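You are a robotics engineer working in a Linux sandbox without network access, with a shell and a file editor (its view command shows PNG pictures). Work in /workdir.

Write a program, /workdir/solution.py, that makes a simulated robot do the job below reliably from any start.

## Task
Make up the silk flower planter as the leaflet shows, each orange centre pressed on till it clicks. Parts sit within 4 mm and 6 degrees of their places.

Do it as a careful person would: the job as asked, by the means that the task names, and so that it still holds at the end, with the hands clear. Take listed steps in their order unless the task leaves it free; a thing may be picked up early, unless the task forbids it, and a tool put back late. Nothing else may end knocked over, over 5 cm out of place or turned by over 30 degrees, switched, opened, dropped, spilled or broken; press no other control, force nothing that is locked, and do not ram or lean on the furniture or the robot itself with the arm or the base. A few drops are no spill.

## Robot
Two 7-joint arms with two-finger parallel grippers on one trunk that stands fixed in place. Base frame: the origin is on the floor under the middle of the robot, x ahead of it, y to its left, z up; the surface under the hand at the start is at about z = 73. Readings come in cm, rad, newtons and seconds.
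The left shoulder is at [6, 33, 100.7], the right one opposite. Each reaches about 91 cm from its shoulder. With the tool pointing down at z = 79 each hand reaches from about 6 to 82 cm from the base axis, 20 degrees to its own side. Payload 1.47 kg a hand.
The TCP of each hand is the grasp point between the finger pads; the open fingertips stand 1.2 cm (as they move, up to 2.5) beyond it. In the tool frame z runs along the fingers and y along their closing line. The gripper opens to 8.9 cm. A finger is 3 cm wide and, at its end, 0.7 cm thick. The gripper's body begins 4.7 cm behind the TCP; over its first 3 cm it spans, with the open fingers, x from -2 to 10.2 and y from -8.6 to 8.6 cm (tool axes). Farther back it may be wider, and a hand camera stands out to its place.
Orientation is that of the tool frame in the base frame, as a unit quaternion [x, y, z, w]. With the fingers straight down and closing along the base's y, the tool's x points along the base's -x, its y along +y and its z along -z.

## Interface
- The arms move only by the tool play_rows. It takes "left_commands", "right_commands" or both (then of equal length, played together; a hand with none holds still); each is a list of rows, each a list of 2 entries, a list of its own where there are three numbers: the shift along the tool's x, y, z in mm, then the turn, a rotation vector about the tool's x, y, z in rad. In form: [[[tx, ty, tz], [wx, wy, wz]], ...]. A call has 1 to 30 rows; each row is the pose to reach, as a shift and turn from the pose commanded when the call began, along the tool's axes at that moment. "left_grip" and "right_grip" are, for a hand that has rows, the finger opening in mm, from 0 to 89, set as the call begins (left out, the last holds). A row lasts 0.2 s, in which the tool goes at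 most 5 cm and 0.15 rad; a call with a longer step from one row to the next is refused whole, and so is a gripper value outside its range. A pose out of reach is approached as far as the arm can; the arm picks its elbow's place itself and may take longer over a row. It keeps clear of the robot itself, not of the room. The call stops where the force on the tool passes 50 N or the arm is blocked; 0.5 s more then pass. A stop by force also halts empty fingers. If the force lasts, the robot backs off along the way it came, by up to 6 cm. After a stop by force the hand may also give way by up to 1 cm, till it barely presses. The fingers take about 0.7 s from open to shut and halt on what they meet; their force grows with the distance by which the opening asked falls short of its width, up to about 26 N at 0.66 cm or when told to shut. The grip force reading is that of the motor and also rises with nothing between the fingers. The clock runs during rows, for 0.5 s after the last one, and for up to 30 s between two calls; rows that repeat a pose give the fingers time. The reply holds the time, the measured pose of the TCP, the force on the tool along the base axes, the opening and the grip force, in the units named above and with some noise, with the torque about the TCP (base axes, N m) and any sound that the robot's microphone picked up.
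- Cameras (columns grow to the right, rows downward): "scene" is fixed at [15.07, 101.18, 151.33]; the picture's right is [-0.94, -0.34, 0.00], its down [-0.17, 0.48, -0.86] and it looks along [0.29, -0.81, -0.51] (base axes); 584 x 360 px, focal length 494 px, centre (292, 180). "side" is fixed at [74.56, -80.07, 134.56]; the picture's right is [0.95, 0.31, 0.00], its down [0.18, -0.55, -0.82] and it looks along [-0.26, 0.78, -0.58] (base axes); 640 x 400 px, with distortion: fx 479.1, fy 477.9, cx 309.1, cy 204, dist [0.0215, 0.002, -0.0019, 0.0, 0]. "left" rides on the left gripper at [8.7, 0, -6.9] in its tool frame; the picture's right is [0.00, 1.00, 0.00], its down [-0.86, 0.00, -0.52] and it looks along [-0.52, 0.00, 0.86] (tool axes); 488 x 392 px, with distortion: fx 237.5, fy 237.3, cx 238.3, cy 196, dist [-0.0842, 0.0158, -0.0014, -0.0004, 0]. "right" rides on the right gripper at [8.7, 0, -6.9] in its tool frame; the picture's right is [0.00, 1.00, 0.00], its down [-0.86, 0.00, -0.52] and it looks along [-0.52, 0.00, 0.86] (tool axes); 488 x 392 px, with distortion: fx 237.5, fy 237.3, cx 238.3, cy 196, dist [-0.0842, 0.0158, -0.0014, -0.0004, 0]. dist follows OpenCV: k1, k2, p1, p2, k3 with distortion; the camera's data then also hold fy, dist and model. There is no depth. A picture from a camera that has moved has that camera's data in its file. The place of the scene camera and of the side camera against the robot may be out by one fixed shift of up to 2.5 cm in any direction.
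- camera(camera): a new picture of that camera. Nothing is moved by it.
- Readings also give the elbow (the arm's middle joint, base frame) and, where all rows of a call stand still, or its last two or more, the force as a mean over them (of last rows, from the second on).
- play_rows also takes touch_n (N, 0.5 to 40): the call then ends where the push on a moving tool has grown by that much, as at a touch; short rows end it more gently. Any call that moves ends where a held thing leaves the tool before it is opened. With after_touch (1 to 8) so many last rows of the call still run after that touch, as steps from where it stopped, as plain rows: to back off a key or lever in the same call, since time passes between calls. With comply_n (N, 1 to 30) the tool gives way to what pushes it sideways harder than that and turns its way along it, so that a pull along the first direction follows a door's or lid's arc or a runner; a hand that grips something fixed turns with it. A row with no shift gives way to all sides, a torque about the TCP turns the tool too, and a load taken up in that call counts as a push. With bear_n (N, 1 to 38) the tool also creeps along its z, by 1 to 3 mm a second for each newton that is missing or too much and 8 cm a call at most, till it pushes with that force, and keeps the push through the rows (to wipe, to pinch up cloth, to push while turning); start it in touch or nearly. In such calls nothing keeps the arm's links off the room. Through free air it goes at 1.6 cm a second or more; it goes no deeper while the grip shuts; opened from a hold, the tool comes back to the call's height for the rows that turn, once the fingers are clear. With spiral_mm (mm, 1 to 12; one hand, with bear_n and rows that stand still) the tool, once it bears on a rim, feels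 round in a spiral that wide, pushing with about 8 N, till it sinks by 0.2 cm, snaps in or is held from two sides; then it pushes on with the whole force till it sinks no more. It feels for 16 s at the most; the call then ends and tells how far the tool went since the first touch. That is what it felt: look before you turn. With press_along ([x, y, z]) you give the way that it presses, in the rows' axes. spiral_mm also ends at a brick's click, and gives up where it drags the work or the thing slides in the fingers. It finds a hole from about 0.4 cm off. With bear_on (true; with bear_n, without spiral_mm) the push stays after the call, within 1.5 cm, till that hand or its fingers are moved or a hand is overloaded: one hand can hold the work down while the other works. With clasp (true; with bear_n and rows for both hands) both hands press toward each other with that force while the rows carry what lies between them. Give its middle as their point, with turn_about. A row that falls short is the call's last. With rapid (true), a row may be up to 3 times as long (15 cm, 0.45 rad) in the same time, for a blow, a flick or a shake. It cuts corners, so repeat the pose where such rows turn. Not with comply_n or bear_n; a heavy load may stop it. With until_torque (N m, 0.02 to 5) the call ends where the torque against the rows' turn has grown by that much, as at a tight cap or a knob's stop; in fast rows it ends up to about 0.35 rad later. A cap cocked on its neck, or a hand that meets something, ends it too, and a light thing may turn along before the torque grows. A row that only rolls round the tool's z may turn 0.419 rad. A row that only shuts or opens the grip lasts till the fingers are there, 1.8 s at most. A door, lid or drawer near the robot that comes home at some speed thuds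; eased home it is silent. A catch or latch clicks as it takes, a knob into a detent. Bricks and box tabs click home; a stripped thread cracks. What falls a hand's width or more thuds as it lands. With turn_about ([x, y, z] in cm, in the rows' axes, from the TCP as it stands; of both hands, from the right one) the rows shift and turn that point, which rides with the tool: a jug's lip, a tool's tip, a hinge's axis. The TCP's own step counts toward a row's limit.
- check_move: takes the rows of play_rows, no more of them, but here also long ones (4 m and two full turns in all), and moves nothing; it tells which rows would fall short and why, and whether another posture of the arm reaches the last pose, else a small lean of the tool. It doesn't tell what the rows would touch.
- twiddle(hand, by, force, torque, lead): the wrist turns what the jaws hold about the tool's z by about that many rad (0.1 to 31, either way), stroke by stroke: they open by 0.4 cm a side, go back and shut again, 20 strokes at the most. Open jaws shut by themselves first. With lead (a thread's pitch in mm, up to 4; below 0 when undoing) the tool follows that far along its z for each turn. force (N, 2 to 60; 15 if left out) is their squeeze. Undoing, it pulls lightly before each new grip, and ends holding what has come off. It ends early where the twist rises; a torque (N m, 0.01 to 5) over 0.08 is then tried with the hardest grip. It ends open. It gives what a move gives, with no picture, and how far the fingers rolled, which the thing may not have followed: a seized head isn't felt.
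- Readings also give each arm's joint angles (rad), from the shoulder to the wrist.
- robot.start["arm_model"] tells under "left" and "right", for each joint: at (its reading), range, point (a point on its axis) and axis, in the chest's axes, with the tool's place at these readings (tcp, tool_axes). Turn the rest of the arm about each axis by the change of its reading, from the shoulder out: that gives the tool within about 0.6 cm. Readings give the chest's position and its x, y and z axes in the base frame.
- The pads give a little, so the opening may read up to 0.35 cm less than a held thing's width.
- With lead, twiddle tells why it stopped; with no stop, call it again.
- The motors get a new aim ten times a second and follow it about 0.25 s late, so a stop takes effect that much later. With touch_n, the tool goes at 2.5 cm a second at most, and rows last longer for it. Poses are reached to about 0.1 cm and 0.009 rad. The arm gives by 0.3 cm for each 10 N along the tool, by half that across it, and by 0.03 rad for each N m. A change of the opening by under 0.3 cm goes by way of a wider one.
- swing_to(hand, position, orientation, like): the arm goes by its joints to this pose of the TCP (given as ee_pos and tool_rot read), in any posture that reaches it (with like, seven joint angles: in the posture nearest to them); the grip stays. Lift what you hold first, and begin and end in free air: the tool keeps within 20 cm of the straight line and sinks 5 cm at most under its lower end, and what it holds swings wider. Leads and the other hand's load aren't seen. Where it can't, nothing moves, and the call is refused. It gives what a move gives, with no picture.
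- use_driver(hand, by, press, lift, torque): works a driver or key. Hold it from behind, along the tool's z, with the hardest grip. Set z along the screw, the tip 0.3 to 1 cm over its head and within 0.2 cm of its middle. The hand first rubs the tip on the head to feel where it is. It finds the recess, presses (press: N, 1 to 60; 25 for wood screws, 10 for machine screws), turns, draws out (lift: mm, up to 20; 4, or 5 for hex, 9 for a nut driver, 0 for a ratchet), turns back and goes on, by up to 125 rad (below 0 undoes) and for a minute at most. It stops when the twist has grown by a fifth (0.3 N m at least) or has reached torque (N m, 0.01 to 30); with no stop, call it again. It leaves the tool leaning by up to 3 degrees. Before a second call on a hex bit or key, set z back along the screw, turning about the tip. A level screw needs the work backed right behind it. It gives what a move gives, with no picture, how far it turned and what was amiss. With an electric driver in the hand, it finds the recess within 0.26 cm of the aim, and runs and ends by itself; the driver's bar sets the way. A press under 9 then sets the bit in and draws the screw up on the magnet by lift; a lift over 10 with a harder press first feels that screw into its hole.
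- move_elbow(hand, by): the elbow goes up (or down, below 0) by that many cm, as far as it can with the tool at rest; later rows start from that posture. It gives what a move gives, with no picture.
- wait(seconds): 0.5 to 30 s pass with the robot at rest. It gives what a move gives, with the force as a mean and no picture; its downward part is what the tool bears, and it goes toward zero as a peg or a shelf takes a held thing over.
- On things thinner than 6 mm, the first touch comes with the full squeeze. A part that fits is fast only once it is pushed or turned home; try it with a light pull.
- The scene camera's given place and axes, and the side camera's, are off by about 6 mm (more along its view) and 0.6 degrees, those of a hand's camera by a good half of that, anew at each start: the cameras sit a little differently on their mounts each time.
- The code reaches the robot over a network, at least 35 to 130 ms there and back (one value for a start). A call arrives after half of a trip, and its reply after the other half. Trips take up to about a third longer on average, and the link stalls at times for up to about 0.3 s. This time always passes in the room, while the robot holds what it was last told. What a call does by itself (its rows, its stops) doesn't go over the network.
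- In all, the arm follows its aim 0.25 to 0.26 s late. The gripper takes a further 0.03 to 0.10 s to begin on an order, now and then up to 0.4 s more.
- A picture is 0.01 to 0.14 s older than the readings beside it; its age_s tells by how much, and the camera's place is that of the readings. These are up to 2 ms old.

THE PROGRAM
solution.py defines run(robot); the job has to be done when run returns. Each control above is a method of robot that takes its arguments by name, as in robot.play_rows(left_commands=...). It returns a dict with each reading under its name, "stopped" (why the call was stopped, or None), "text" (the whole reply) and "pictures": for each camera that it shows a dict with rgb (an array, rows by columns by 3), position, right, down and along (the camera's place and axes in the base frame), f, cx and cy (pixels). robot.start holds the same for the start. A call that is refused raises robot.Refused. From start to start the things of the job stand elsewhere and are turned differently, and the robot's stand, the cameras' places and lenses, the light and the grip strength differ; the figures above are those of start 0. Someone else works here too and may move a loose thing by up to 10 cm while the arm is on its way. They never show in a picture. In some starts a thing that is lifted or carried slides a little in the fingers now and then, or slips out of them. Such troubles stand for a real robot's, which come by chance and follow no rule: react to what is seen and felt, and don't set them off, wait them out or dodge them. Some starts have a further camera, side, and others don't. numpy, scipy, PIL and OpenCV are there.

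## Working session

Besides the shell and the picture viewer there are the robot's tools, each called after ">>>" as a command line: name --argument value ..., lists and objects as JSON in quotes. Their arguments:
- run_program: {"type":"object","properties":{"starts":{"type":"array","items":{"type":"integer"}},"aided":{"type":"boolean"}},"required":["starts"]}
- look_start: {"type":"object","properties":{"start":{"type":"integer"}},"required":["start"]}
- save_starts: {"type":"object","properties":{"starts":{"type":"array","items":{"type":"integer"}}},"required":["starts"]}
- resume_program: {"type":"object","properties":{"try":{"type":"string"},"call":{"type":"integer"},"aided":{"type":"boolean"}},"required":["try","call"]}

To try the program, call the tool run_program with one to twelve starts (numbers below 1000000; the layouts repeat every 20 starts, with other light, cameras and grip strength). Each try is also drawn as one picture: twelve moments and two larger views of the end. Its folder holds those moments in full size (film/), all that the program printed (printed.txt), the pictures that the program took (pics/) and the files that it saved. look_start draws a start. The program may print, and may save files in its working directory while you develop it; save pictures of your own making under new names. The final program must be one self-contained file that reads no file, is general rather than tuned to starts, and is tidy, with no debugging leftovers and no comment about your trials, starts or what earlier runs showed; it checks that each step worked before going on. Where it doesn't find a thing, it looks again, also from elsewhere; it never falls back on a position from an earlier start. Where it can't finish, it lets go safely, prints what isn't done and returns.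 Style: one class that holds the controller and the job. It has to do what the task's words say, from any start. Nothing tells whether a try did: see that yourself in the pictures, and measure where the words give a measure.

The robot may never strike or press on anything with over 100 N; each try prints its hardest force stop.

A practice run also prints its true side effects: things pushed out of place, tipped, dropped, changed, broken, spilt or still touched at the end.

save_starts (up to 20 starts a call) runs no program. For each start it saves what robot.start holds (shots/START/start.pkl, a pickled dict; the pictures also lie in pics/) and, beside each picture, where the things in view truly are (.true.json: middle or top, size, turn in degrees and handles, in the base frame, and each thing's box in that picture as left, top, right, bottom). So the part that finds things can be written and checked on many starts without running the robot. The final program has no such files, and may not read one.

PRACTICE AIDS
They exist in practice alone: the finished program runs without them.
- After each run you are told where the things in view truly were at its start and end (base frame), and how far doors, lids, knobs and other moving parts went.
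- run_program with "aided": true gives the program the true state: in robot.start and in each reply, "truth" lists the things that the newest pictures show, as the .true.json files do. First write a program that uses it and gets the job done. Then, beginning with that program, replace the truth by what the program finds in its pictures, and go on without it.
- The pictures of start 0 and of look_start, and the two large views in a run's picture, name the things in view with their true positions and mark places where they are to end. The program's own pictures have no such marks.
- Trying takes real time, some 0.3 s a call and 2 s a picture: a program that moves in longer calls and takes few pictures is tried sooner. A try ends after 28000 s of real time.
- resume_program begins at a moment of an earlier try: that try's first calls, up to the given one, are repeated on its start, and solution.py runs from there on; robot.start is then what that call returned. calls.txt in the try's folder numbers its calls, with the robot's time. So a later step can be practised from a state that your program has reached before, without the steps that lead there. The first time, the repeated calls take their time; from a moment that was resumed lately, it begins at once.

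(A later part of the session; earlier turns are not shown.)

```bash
        return np.clip(pitch, *pitch_limits(4.2 if kind == "leaf" else 3.4))

    def set_down(self):
        """Puts the held part on a roomy spot near the planter, best where both hands reach it."""
        held = self.held
        part, form = held.part, KINDS[held.part.kind]
        pitch = self.release_pitch()
        upright = pitch == held.pitch
        body = (held.foot + form.bulk @ held.axes.T) @ tool_axes([0, pitch, 0]).T
        base = np.r_[(body.max(0) + body.min(0))[:2] / 2, body[:, 2].min()]
        hold = Record(pitch=pitch, foot=base @ tool_axes([0, pitch, 0]))
        terrain = self.terrain(extra=self.flowers())
        room = ndimage.distance_transform_edt(self.bare & (terrain[0] <= self.table + 0.01)) * MAP_CELL
        spots = np.array([(x, y, self.table) for x in np.arange(27, self.planter.at[0], 1.5) for y in np.arange(-39, 40, 1.5)])
        spots = spots[room[cells(spots)] > np.linalg.norm((body - base)[:, :2], axis=1).max() + 0.5]
        spots = spots[np.linalg.norm(spots - part.at, axis=1) > 4]
        worth = np.minimum(room[cells(spots)], 7.0 if upright else 10.0)
        worth -= 0.1 * np.linalg.norm(spots[:, :2] - [self.planter.at[0] - 16, 0], axis=1)
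        plain = [grip for grip in self.grips(part.kind) if not grip.turn and not grip.pitch]
        level = [np.full(MAP_SHAPE, self.table + 0.1)] * 2
        rise = max(self.shortfall(level, self.poses_for(hold, spots[:1].sum(0))[:1], held.opening, 0)[0], 0.1) if len(spots) else 0
        options = []
        for index in np.argsort(-worth)[:160:2]:
            cost, pose = self.best_pose(self.hand, self.poses_for(hold, spots[index] + rise * UP), terrain, (held.width, held.opening), 3.5)
            if np.isfinite(cost):
                there = Record(kind=part.kind, at=spots[index], axes=spin(pose[3] + held.turn))
                options.append((cost - worth[index] + sum(min(self.grasp(there, grip, terrain)[0], 6) for grip in plain), pose))
        if not options:
            raise RuntimeError(f"there is no room to set the {part.kind} down")
        pose = min(options, key=lambda option: option[0])[1]
        log('  set down', pose.round(1), 'part pitch', round(held.pitch), 'rise', round(rise, 1))  #D
        self.travel(raised(pose, 1.2), then=[pose])
        self.slide(raised(pose, -0.5 if rise < 0.3 else 0), 0.1, touch=2.5)
        self.check_hold()
        self.let_go(wider=0.8 if upright else 2.5)
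        part.moves += 1
        part.lost = not held.sure

    def feel_in(self, pose, target):
        """Lowers the held part on to its hole or stem till it is home at the pose. Returns whether it got there.

        Each touch short of that tells where the opening is not, and on a hole's chamfer, how far off it is.
        """
        kind = self.held.part.kind
        form = KINDS[kind]
        rest = self.table + form.seat + form.drop
        grid = np.stack(np.meshgrid(*[np.arange(-0.7, 0.71, 0.025)] * 2, indexing="ij"), -1)
        prior = np.exp(-np.linalg.norm(grid @ spin(pose[3])[:2, :2] / [0.15, 0.1], axis=-1))
        catch = 0.08 if kind in PICKS else 0.14
        level, misses = self.entry(kind), []
        self.heard = ""
        for _ in range(16 if kind in PICKS else 10):
            belief = prior.copy()
            if misses:
                off = np.array([np.linalg.norm(grid - miss[:2], axis=-1) for miss in misses])
                belief *= np.prod(1 - 0.9 * np.exp(-(off / catch) ** 4), axis=0)
                if kind in PICKS:
                    rims = np.array(misses)[:, 2, None, None] + np.maximum(0.35 - off, 0)
                    belief *= np.prod(0.05 + np.exp(-0.5 * ((rims - rims.mean(0)) / 0.06) ** 2), axis=0)
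            shift = grid[np.unravel_index(ndimage.gaussian_filter(belief, 0.7 * catch / 0.025).argmax(), belief.shape)]
            trial = pose + np.r_[shift, 0, 0, 0, 0]
            self.settle(raised(trial, level - rest + 0.45))
            if kind == "leaf" and level == self.entry(kind) and self.slide(raised(trial, SHOULDER_HEIGHT - form.seat - form.drop + 0.45), 0.15, touch=2.5):
                level, catch, misses = self.table + SHOULDER_HEIGHT, 0.1, []
                self.settle(raised(trial, level - rest + 0.45))
            if not self.reading["stopped"]:
                self.slide(raised(trial, -0.3 * (not form.drop)), 0.12, touch=5 if kind in PICKS else 2.5)
            foot = self.foot()
            log('  probe', shift.round(2), 'foot', (foot - target)[:2].round(2), 'over seat', round(foot[2] - rest, 2), 'over entry', round(foot[2] - self.entry(kind), 2), self.heard)  #D
            if kind == "centre" and foot[2] < level - 0.25 and self.press_home(trial):
                return True
            self.check_hold()
            if kind != "centre" and foot[2] < rest + 0.25:
                return True
            if foot[2] < level - 0.8:
                catch, level, misses = 0.08, foot[2], []
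            misses.append(np.r_[(foot - target)[:2], foot[2]])
            self.slide(raised(self.pose[self.hand], 0.5))
            if abs(self.opening() - self.held.width) > 0.13:
                break
        self.slide(raised(trial, self.entry(kind) - rest + 1.5), 0.5)
        self.check_hold()
        return False

    def press_home(self, pose):
        """Presses the held centre down, harder each time and at last with a higher grip. Returns whether it clicked."""
        for force in (12, 17, 22, 22):
            if "snap" in self.heard:
                break
            self.slide(raised(pose, -0.9), 0.06, touch=force)
            log('  push', force, round(self.foot()[2] - self.table - KINDS["centre"].seat, 2), self.heard)  #D
            if "snap" not in self.heard:
                self.slide(raised(pose, 0.05))
                if force > 20 and self.foot()[2] < self.entry("centre"):
                    self.set_fingers(self.held.width + 0.6)
                    self.slide(raised(pose, 0.2))
                    self.set_fingers(0)
        return "snap" in self.heard

    def follow_planter(self):
        """Looks whether the planter still stands where it did, and if not, takes up its new place."""
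        terrain = self.terrain(extra=[self.planter.at + revolved((16, 0), (16, 17))])
        top = self.planter.at + PLANTER_TOP * UP
        views = [view for yaw in (0, 60) for view in self.look(top, yaw * SIDE[self.hand], 24, 36, terrain, None)]
        for at, across in self.mossy(views):
            turn = wrapped(across - self.planter.yaw, 180)
            if 0.8 < np.linalg.norm(at - self.planter.at) + abs(turn) / 5 < 25:
                log('  PLANTER MOVED', (at - self.planter.at).round(1), round(turn, 1))  #D
                for part in self.parts:
                    if part.hole:
                        part.at, part.axes = at + spin(turn) @ (part.at - self.planter.at), spin(turn) @ part.axes
                self.planter = Record(at=at, yaw=self.planter.yaw + turn)
                return True
        return False

    def install(self, holes, doubting=True):
        """Puts the held part in the one of these holes that it reaches best, or leaves it in the hand."""
        held = self.held
        kind, form = held.part.kind, KINDS[held.part.kind]
        settings = [(*self.setting(kind, held, hole, self.terrain(self.built(hole))), hole) for hole in holes]
        cost, pose, hole = min(settings, key=lambda setting: setting[0])
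        if not np.isfinite(cost) or abs(held.pitch) > 70:
            return
        log('  setting', hole, pose.round(1), round(cost, 1))  #D
        self.travel(raised(pose, self.hover(kind) - self.table - form.seat - form.drop), then=[pose])
        self.check_slide()
        view = self.photograph()
        dump('hover', part=held.part, job=self)  #D
        if kind in PICKS:
            target, unround = self.round_middle(view, self.hole(hole), 0.6, 1.15, 0.45)
            there = unround < 0.3
            log('  ring', (target - self.hole(hole)).round(2), round(unround, 2))  #D
        else:
            under = sorted(self.built(hole), key=lambda part: part.at[2])
            target, there = under[0].ring, self.shows(under[-1], view)
        if not there and doubting:
            log('  DOUBT')  #D
            self.follow_planter()
            return self.install(holes, False)
        target = target if there or kind not in PICKS else self.hole(hole)
        pose[:2] += (target - self.hole(hole))[:2]
        if kind in HUBS:
            guess = self.foot() + HUBS[kind][0] * UP
            middle, unround = self.round_middle(view, guess, *HUBS[kind][1:], 0.3)
            log('  hub', ((middle - guess) @ spin(pose[3])).round(2), round(unround, 2), 'w', self.opening())  #D
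            if unround < 0.3:
                held.foot = held.foot + (middle - guess) @ self.tool(self.hand)[1]
                pose[:3] -= middle - guess
        if not self.feel_in(pose, target):
            held.sure = False
            raise RuntimeError(f"the {kind} would not go into its place")
        self.let_go(hole)
        held.part.at[:2], held.part.moves = target[:2], 0
        truth(self, hole)  #D
        dump('after', part=held.part, job=self)  #D

    def straighten(self, part, error):
        """Turns a leaf pair or the bow into line with the planter by pushing on its wings with the open fingers."""
        away = wrapped(self.planter.yaw, 180)
        level, half_width = WING_EDGES[part.kind]
        opening, back = (5.2, 2.6) if abs(error) < 25 else (3.4, 4.2)
        edge = part.at + level * UP - (half_width + back) * heading(away)
        poses = []
        for pitch in (45, -45, 52, -52, 38, -38):
            angles = (away + 180 * (pitch < 0), pitch, 0)
            end = [np.sign(pitch) * 1.5 - 0.6 / np.sin(np.radians(pitch)), 0, fingertip(opening)]
            poses.append(np.r_[edge - tool_axes(angles) @ end, angles])
        terrain = self.terrain([part])
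        ways = [(*self.best_pose(hand, poses, terrain, (opening,), 3.0, np.arange(6) // 2 + 0.5 * (hand != self.hand)), hand)
                for hand in SIDE]
        cost, start, hand = min(ways, key=lambda way: way[0])
        part.moves += 1
        log('  STRAIGHTEN', part.kind, part.hole, round(error, 1), hand, start, round(cost, 1))  #D
        if not np.isfinite(cost):
            return
        self.use(hand)
        forward, sideways = np.r_[heading(away), 0, 0, 0], np.r_[heading(away + 90), 0, 0, 0]
        self.travel(raised(start, 1.5), opening, [start])
        self.slide(start, 0.4, touch=2.5)
        if abs(error) < 55:
            self.settle(start + 0.3 * forward)
            self.slide(start + (back + 0.12) * forward, 0.12, touch=2.5)
        elif self.slide(start + (back - 1.4) * forward, 0.2, touch=2.5):
            self.slide(start + (back - 1.4) * forward - 4.5 * np.sign(error) * sideways, 0.2, touch=2.5)
        self.slide(self.pose[hand] - back * forward, 0.5)
        self.slide(raised(self.pose[hand], 2.0))

E
cat > src/h_job.py <<'E'
    # ---------------------------------------------------------------- the job

    def open_holes(self, kind):
        """The holes that still lack a part of this kind."""
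        return [hole for hole in (["bow"] if kind == "bow" else FLOWERS) if all(part.kind != kind for part in self.built(hole))]

    def fetch(self, kind):
        """Brings one part of a kind to its place, or does what has to come before that."""
        holes = self.open_holes(kind)
        plan = self.plan_rescue(kind, holes) or kind in ("bow", "stem", "leaf") and self.plan_clearing() or self.plan_next(kind, holes)
        log('PLAN', plan.part.kind, plan.holes, plan.part.at.round(1), plan.grip.hand, plan.grip.pitch, plan.grip.turn)  #D
        self.pick(plan.part, plan.grip)
        if plan.holes:
            self.install(plan.holes)

    def review(self, kind):
        """Looks the planter over after a step and straightens one thing that has turned. Returns whether all was well."""
        views = self.look(self.planter.at + 8 * UP, wrapped(self.planter.yaw, 180), 20 if kind in ("bow", "stem", "leaf") else 38,
                          27, self.terrain())
        for part in self.parts * len(views):
            if part.hole and part.kind == kind != "centre" and part.moves < 2 and not self.shows(part, views[0]):
                part.moves += 1
                self.lose(part, "is not in its place")
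            if part.hole and part.kind in LENGTHS:
                seen = max((self.measure(part, views, 1.5, turn) for turn in (0, 45, 90, 135)), key=lambda seen: seen.overlap)
                error = wrapped(bearing(seen.axes[:, 0]) - self.planter.yaw - 90, 180)
                log('  review', part.kind, part.hole, round(error, 1), round(seen.overlap, 2), 'TRUE', nearest(self, part))  #D
                if seen.overlap > 0.5:
                    part.axes = seen.axes
                    if abs(error) > 3 and part.moves < 4:
                        self.straighten(part, error)
                        return False
        return True

    def do_step(self, kind):
        """Puts all parts of a kind in their places, and goes on from each mishap till one keeps coming back."""
        mishaps = Counter()
        for _ in range(80):
            lost = [part for part in self.parts if part.lost]
            try:
                if self.held:
                    self.set_down()
                elif lost:
                    self.locate(lost[0])
                elif self.open_holes(kind):
                    self.fetch(kind)
                elif self.review(kind):
                    return
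            except (RuntimeError, self.robot.Refused) as mishap:
                log('MISHAP', mishap)  #D
                mishaps[str(mishap)] += 3 if "is lost" in str(mishap) else 1
                if mishaps[str(mishap)] > 5:
                    raise RuntimeError(mishap) from None
        raise RuntimeError(f"the {kind} step did not come to an end")

    def leave(self):
        """Puts down what the hand may still hold and takes the hand clear."""
        if self.held:
            try:
                self.set_down()
            except RuntimeError:
                self.slide(raised(self.pose[self.hand], self.table - self.foot()[2]), 0.3, touch=3)
                self.let_go()
        self.park()

    def make_up(self):
        steps = list(KINDS)
        try:
            self.survey()
            dump('survey', job=self)  #D
            while steps:
                self.do_step(steps[0])
                steps.pop(0)
            print("The planter is made up.")
        except (RuntimeError, self.robot.Refused) as trouble:
            print(f"Stopped because {trouble}. Steps not done: {', '.join(steps)}.")
        try:
            self.leave()
        except (RuntimeError, self.robot.Refused) as trouble:
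            print(f"The hand could not be parked: {trouble}.")


def run(robot):
    robot = debug(robot)  #D
    PlanterMaker(robot).make_up()
E
python - <<'E'
def sub(f,a,b):
    s=open(f).read(); assert s.count(a)==1,(f,a,s.count(a)); open(f,'w').write(s.replace(a,b))
sub('/workdir/src/a_head.py','STEM_TOP = 14.5\n','STEM_TOP, STEM_SHOULDER = 14.5, 11.1\n')
s=open('/workdir/src/g_hand.py').read().replace('SHOULDER_HEIGHT','STEM_SHOULDER').replace('under[0].ring','under[0].at'); open('/workdir/src/g_hand.py','w').write(s)
sub('/workdir/build.py','import log, dump, truth, debug','import log, dump, truth, debug, sabotage, nearest')
E
cat >> dev/dbg.py <<'E'
def nearest(job,part):
    T=(R and R.last_truth) or []; key={'large':'large '+part.colour,'small':'small '+part.colour}.get(part.kind,part.kind)
    T=[t for t in T if key in t['name']]
    if not T: return None
    c=part.at+part.axes[:,2]*(6.5 if part.kind=='stem' else 0.6)
    t=min(T,key=lambda t:np.linalg.norm(np.array(t['centre'][:2])-c[:2]))
    yaw=round((t['yaw']-job.planter.yaw)%180-90,1)
    return (np.round(np.array(t['centre'][:2])-c[:2],1).tolist(),round(t['foot_top_z'][0]-73,1),'yaw',yaw,'tilt',t['tilt'])
import os,json
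def sabotage(job,poses):
    """practice only: lets go of the held part on the way, to exercise the recovery"""
    cfg=json.load(open('/workdir/dev/cfg.json'))
    if not R or not job.held or not job.held.sure or len(poses)<6: return poses
    if not hasattr(R,'rng_') or not isinstance(R.__dict__.get('rng_'),np.random.Generator):
        R.__dict__['rng_']=np.random.default_rng(int(1000*abs(job.planter.at[0]))); R.__dict__['drops_']=[]
    rng=R.__dict__['rng_']; done=R.__dict__['drops_']; kind=job.held.part.kind
    if done.count(kind)>=cfg.get('each',1) or rng.random()>cfg['p'].get(kind,0): return poses
    done.append(kind); k=int(rng.integers(len(poses)//2,len(poses))); job.play(poses[:k])
    pose=poses[k-1].copy(); tilt=pose+np.r_[0,0,0,0,rng.choice([-1,1])*rng.uniform(*cfg['tilt']),rng.normal(0,6)]
    tilt[2]+=max(job.shortfall(job.terrain(),np.linspace(pose,tilt,6),job.held.opening,2,job.held.foot[None]).max()+1,0)
    f0=job.foot()
    if job.within_reach(job.hand,tilt[None])[0]: job.slide(pose*[1,1,0,1,1,1]+tilt*[0,0,1,0,0,0]); job.slide(tilt)
    log('SABOTAGE',kind,((job.foot()-job.planter.at)@__import__('core').spin(job.planter.yaw)).round(1),round(tilt[4]-pose[4]))
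    job.set_fingers(min(job.held.width+1.5,8.9)); job.slide(job.pose[job.hand]+np.r_[0,0,3,0,0,0]); job.set_fingers(0); job.check_hold()
    return job.steps([poses[-1]],3)
E
sed -i "s/if not hasattr(R,'rng_') or not isinstance(R.__dict__.get('rng_'),np.random.Generator):/if 'rng_' not in R.__dict__:/" dev/dbg.py
echo '{"p":{},"each":1,"tilt":[15,45]}' > dev/cfg.json; python build.py && python -m pyflakes dev/core.py 2>&1 | head
```

```text
1330 lines
python3.13: No module named pyflakesTraceback (most recent call last):
  File "<stdin>", line 40, in <module>
  File "<stdin>", line 2, in sub
AssertionError: ('src/a_head.py', '        self.parts = []\n        self.held = None\n', 0)
```

```bash
cd /workdir; ls -la . src dev; cat build.py; cat src/a_head.py
```

```text
.:
total 116
drwxr-xr-x  9 agent agent  4096 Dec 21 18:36 .
drwxr-xr-x 22 root  root   4096 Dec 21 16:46 ..
-rw-r--r--  1 agent agent   609 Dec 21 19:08 build.py
drwxr-xr-x  3 agent agent  4096 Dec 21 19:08 dev
drwxr-xr-x  2 agent agent  4096 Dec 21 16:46 pics
drwxr-xr-x 35 agent agent  4096 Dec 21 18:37 runs
drwxr-xr-x 22 agent agent  4096 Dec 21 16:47 shots
-rw-r--r--  1 agent agent 74777 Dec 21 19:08 solution.py
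drwxr-xr-x  2 agent agent  4096 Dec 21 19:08 src
drwxr-xr-x  3 agent agent  4096 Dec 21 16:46 start0
drwxr-xr-x  4 agent agent  4096 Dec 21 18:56 tmp

dev:
total 136
drwxr-xr-x 3 agent agent  4096 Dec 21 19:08 .
drwxr-xr-x 9 agent agent  4096 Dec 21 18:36 ..
drwxr-xr-x 2 agent agent  4096 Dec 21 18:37 __pycache__
-rw-r--r-- 1 agent agent    33 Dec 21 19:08 cfg.json
-rw-r--r-- 1 agent agent 74777 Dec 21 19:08 core.py
-rw-r--r-- 1 agent agent   440 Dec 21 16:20 data.py
-rw-r--r-- 1 agent agent  2763 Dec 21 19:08 dbg.py
-rw-r--r-- 1 agent agent  1971 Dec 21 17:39 dry.py
-rw-r--r-- 1 agent agent  3788 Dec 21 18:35 exp.py
-rw-r--r-- 1 agent agent  1019 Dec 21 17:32 off.py
-rw-r--r-- 1 agent agent   779 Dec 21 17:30 pic.py
-rw-r--r-- 1 agent agent  2088 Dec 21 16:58 rec.py
-rw-r--r-- 1 agent agent   364 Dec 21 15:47 show.py
-rw-r--r-- 1 agent agent  1881 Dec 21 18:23 summ.py
-rw-r--r-- 1 agent agent  2922 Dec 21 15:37 vis.py
-rw-r--r-- 1 agent agent  4096 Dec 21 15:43 xl.py

src:
total 92
drwxr-xr-x 2 agent agent  4096 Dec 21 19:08 .
drwxr-xr-x 9 agent agent  4096 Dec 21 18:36 ..
-rw-r--r-- 1 agent agent  8511 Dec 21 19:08 a_head.py
-rw-r--r-- 1 agent agent  6758 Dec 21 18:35 b_move.py
-rw-r--r-- 1 agent agent 11777 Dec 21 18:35 c_see.py
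-rw-r--r-- 1 agent agent  9502 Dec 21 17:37 d_survey.py
-rw-r--r-- 1 agent agent 10812 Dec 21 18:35 e_plan.py
-rw-r--r-- 1 agent agent  7742 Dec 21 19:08 f_find.py
-rw-r--r-- 1 agent agent 15600 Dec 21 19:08 g_hand.py
-rw-r--r-- 1 agent agent  3969 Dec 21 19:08 h_job.py
import sys,glob
src=''.join(open(f).read() for f in sorted(glob.glob('/workdir/src/?_*.py')))
dev=src.replace('import cv2\n',"import sys; sys.path.insert(0, '/workdir/dev')\nfrom dbg import log, dump, truth, debug, sabotage, nearest\nimport cv2\n",1)
final=''.join(l for l in src.splitlines(True) if not l.rstrip().endswith('#D'))
while '\n\n\n    def' in final: final=final.replace('\n\n\n    def','\n\n    def')
open('/workdir/dev/core.py','w').write(dev)
out=final if 'final' in sys.argv else dev
compile(out,'s','exec'); open('/workdir/solution.py','w').write(out); print(len(final.splitlines()),'lines')
"""Makes up the silk flower planter: bow pick, stems, leaf pairs, calyxes, petal cups and centres.

Lengths are in cm and angles in degrees. A hand's pose is [x, y, z, yaw, pitch, roll]: at yaw 0
its camera is on the robot's side, and the pitch leans the fingers away from the camera. A part's
place is the middle of its foot, and its heights count from there.
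"""
from collections import Counter
from itertools import product
from types import SimpleNamespace as Record

import cv2
import numpy as np
from scipy import ndimage
from scipy.optimize import least_squares, minimize
from scipy.spatial.transform import Rotation

UP = np.array([0.0, 0.0, 1.0])
SIDE = {"left": 1, "right": -1}
SHOULDER = {hand: np.array([6.0, 33.0 * side, 100.7]) for hand, side in SIDE.items()}
REST = {hand: np.array([34.0, 54.0 * side, 104.0, 55.0 * side, 0.0, 0.0]) for hand, side in SIDE.items()}
NEAREST, REACH = 21.0, 64.0
CAMERA = np.array([8.7, 0.0, -6.9])
CAMERA_LEAN = 31.1
FULL_OPENING = 8.9
GRIP_SHIFT = 0.09  # the shut fingers meet this far along the tool's y
PITCHES = (0, 8, -8, 16, -16, 24, -24, 31, -31)

TABLE_Z = 73.0
MAP_ORIGIN = np.array([8.0, -66.0])
MAP_CELL = 0.25
MAP_SHAPE = (381, 529)
MARGINS = (0.25, 0.75, 1.25, 2.0)

# Middle hue, half its range and least saturation, in log chroma against the table's colour.
COLOURS = {
    "orange": (67, 9, 0.48), "yellow": (88, 12, 0.3), "green": (148, 42, 0.25),
    "purple": (280, 22, 0.45), "pink": (320, 21, 0.3), "red": (346, 22, 0.4),
}

# The planter's x runs from its front to its back, and its y to the left as seen from the front.
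PLANTER_TOP = 4.7
HOLES = {"pink": (0.8, 8.8), "yellow": (0.8, 0.0), "purple": (0.8, -8.8), "bow": (-2.6, -4.4)}
FLOWERS = ("pink", "yellow", "purple")
STEM_TOP, STEM_SHOULDER = 14.5, 11.1
RACK_FLOOR, RACK_TOP, RACK_PITCH = 0.5, 2.45, 3.8
LEAFLET_SLOPE = 2.0


def revolved(*profile):
    """Corner points of a convex round body with this (radius, height) profile."""
    turn = np.linspace(0, 2 * np.pi, 24, endpoint=False)
    return np.vstack([np.c_[r * np.cos(turn), r * np.sin(turn), np.full(24, z)] for r, z in profile])


def block(half_x, half_y, bottom, top):
    return np.array([(x, y, z) for x in (-half_x, half_x) for y in (-half_y, half_y) for z in (bottom, top)])


def wings(*corners):
    """Two convex pieces along x, made by mirroring these corners in x and y."""
    half = np.array([(x, side * y, z) for x, y, z in corners for side in (1, -1)])
    return [half, half * [-1, 1, 1]]


# In the leaflet's order. shape: the convex pieces that show in the part's colour; bulk: the room
# it takes; level: a height at which it is broad; width: what the fingers read on it; gap: how much
# wider they open; hold: the height that they grip, and low: that of their ends; seat: its foot's
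# height over the table when in place, and drop: from how far above that it is let go.
KINDS = {
    "bow": Record(
        shape=[block(0.45, 0.71, 4.7, 5.47)] + wings((0.4, 0.5, 5.1), (0.4, 0.5, 5.35), (3.43, 0.81, 4.67), (3.43, 0.81, 5.76)),
        bulk=block(3.8, 0.85, 0, 5.7), level=5.2, width=1.6, gap=1.8, hold=5.0, low=4.2, seat=1.5, drop=0.0),
    "stem": Record(
        shape=[revolved((0.45, 0), (0.43, 9.55)), revolved((0.75, 5.1), (0.75, 5.5)), revolved((0.23, 9.5), (0.23, 13))],
        bulk=revolved((0.55, 0), (0.55, 13)), level=8.0, width=0.85, gap=1.5, hold=8.8, low=7.7, seat=1.5, drop=0.0),
    "leaf": Record(
        shape=[revolved((0.84, 0), (0.84, 1.23))] + wings((0.8, 0.4, 0.15), (1.8, 1.22, 0.69), (3.0, 1.12, 1.12), (4.15, 0.1, 1.1)),
        bulk=np.vstack(wings((3.0, 1.2, 0), (3.0, 1.2, 1.4), (4.2, 0.2, 1.4))),
        level=0.8, width=1.8, gap=1.5, hold=0.9, low=0.15, seat=7.1, drop=0.35),
    "calyx": Record(
        shape=[revolved((1.0, 0), (1.45, 0.58), (1.48, 0.84))],
        bulk=revolved((1.65, 0), (1.65, 1.1)), level=0.7, width=3.25, gap=1.4, hold=0.8, low=0.15, seat=11.1, drop=0.0),
    "large": Record(
        shape=[revolved((1.21, 0), (2.44, 0.7), (2.73, 1.48), (2.75, 1.83))],
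        bulk=revolved((2.9, 0), (2.9, 2.1)), level=1.4, width=5.75, gap=1.2, hold=1.5, low=0.3, seat=12.1, drop=0.0),
    "small": Record(
        shape=[revolved((1.2, 0), (1.59, 0.6), (1.87, 1.46), (1.89, 1.86))],
        bulk=revolved((2.05, 0), (2.05, 2.1)), level=1.4, width=4.05, gap=1.3, hold=1.6, low=0.9, seat=12.9, drop=0.5),
    "centre": Record(
        shape=[revolved((0.68, 0), (0.71, 1.97), (0.4, 2.47))],
        bulk=revolved((0.8, 0), (0.8, 2.6)), level=1.3, width=1.6, gap=1.6, hold=2.0, low=1.38, seat=13.8, drop=0.0),
}
BOW_STICK = revolved((0.43, 0), (0.43, 4.7))
LENGTHS = {"bow": 7.0, "leaf": 8.3}
PICKS = ("bow", "stem")
# The top of a hub: its height, and the radii between which the edge of its bore shows.
HUBS = {"leaf": (1.28, 0.3, 0.64), "calyx": (0.94, 0.1, 0.6), "large": (0.72, 0.1, 0.6), "small": (0.75, 0.1, 0.6)}
# The edge of a wing that a finger can push on: its height and its distance from the long axis.
WING_EDGES = {"bow": (5.7, 0.77), "leaf": (1.05, 1.15)}
WANTED = ([("bow", "red", 1), ("stem", "green", 3), ("leaf", "green", 3), ("calyx", "green", 3), ("centre", "orange", 3)]
          + [(kind, colour, 1) for kind in ("large", "small") for colour in FLOWERS])


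def heading(yaw):
    """Level unit vector at this yaw."""
    angle = np.radians(yaw)
    return np.array([np.cos(angle), np.sin(angle), 0.0])


def spin(yaw):
    """Rotation about the vertical."""
    return np.column_stack([heading(yaw), heading(yaw + 90), UP])


def bearing(vector):
    return np.degrees(np.arctan2(vector[..., 1], vector[..., 0]))


def wrapped(angle, period=360):
    return (angle + period / 2) % period - period / 2


def ramp(value, width):
    """Rises from 0 to 1 over this width round zero."""
    return np.clip(value / width + 0.5, 0, 1)


def tool_axes(angles):
    """The tool's axes for a [yaw, pitch, roll], or for a list of them."""
    return Rotation.from_euler("ZYX", np.multiply(angles, [1, -1, 1]), degrees=True).as_matrix() * [-1, 1, -1]


def tool_angles(axes):
    """The [yaw, pitch, roll] for the tool's axes, or for a list of them."""
    return Rotation.from_matrix(axes * [-1, 1, -1]).as_euler("ZYX", degrees=True) * [1, -1, 1]


def upright_pitch(axis):
    """The hand's pitch at which this axis, given in the tool's frame, points up."""
    return np.degrees(np.arctan2(-axis[..., 0], -axis[..., 2]))


def pitch_limits(height):
    """How far the hand can pitch either way with its pads at this height over the table."""
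    return (max(-54 - np.degrees(np.arcsin(min((height - 0.6) / 11.5, 1))), -70),
            min(33 + np.degrees(np.arcsin(min((height - 0.6) / 14.1, 1))), 55))


def unit(vectors):
    return vectors / np.maximum(np.linalg.norm(vectors, axis=-1, keepdims=True), 1e-9)


def fingertip(opening):
    """How far the fingers' ends stand beyond the TCP."""
    return np.sqrt(5.5 ** 2 - (opening / 2 - 0.9) ** 2) - 2.974


def gripper_points(opening):
    """Points on the gripper's surface in the tool's frame, and which of them lie on the fingers."""
    def along(*corners):
        return [a + (b - a) * t for a, b in zip(np.array(corners), np.array(corners[1:]))
                for t in np.linspace(0, 1, int(np.linalg.norm(b - a) / 0.8) + 2)]

    def both_sides(outline, half_width):
        return [(x, side * (opening / 2 + y), fingertip(opening) + z)
                for y, z in outline for side in (1, -1) for x in np.linspace(-half_width, half_width, 5)]

    fingers = both_sides(along((0, -3), (0, 0), (0.75, 0), (0.75, -1.3), (1.5, -1.4), (1.5, -3.0)), 1.5)
    rest = both_sides(along((1.5, -3.0), (2.4, -3.5), (5.0, -6.0), (5.0, -8.0)), 1.6)
    rest += [(x, y, z) for x, z in along((-3.75, -8), (-2.2, -3.8), (2.2, -3.8), (3.75, -8)) for y in np.linspace(-5.2, 5.2, 11)]
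    rest += [(x, y, z) for x, z in along((4, -11), (7.4, -6.2), (10.9, -6.2), (10.9, -9.7)) for y in (-1.4, 0, 1.4)]
    rest += [(x, y, z) for x, z in along((-3.8, -7.7), (-5.8, -7.7), (-5.8, -12)) for y in (-2.4, -0.8, 0.8, 2.4)]
    rest += list(revolved((5.2, -11), (5.0, -16), (5.0, -21), (6.0, -26)))
    return np.array(fingers + rest), np.arange(len(fingers) + len(rest)) < len(fingers)


def cells(points):
    """Map indices of points in space."""
    index = np.rint((points[..., :2] - MAP_ORIGIN) / MAP_CELL).astype(int)
    return np.clip(index[..., 0], 0, MAP_SHAPE[0] - 1), np.clip(index[..., 1], 0, MAP_SHAPE[1] - 1)


def raised(pose, height):
    return pose + np.r_[0, 0, height, 0, 0, 0]
```

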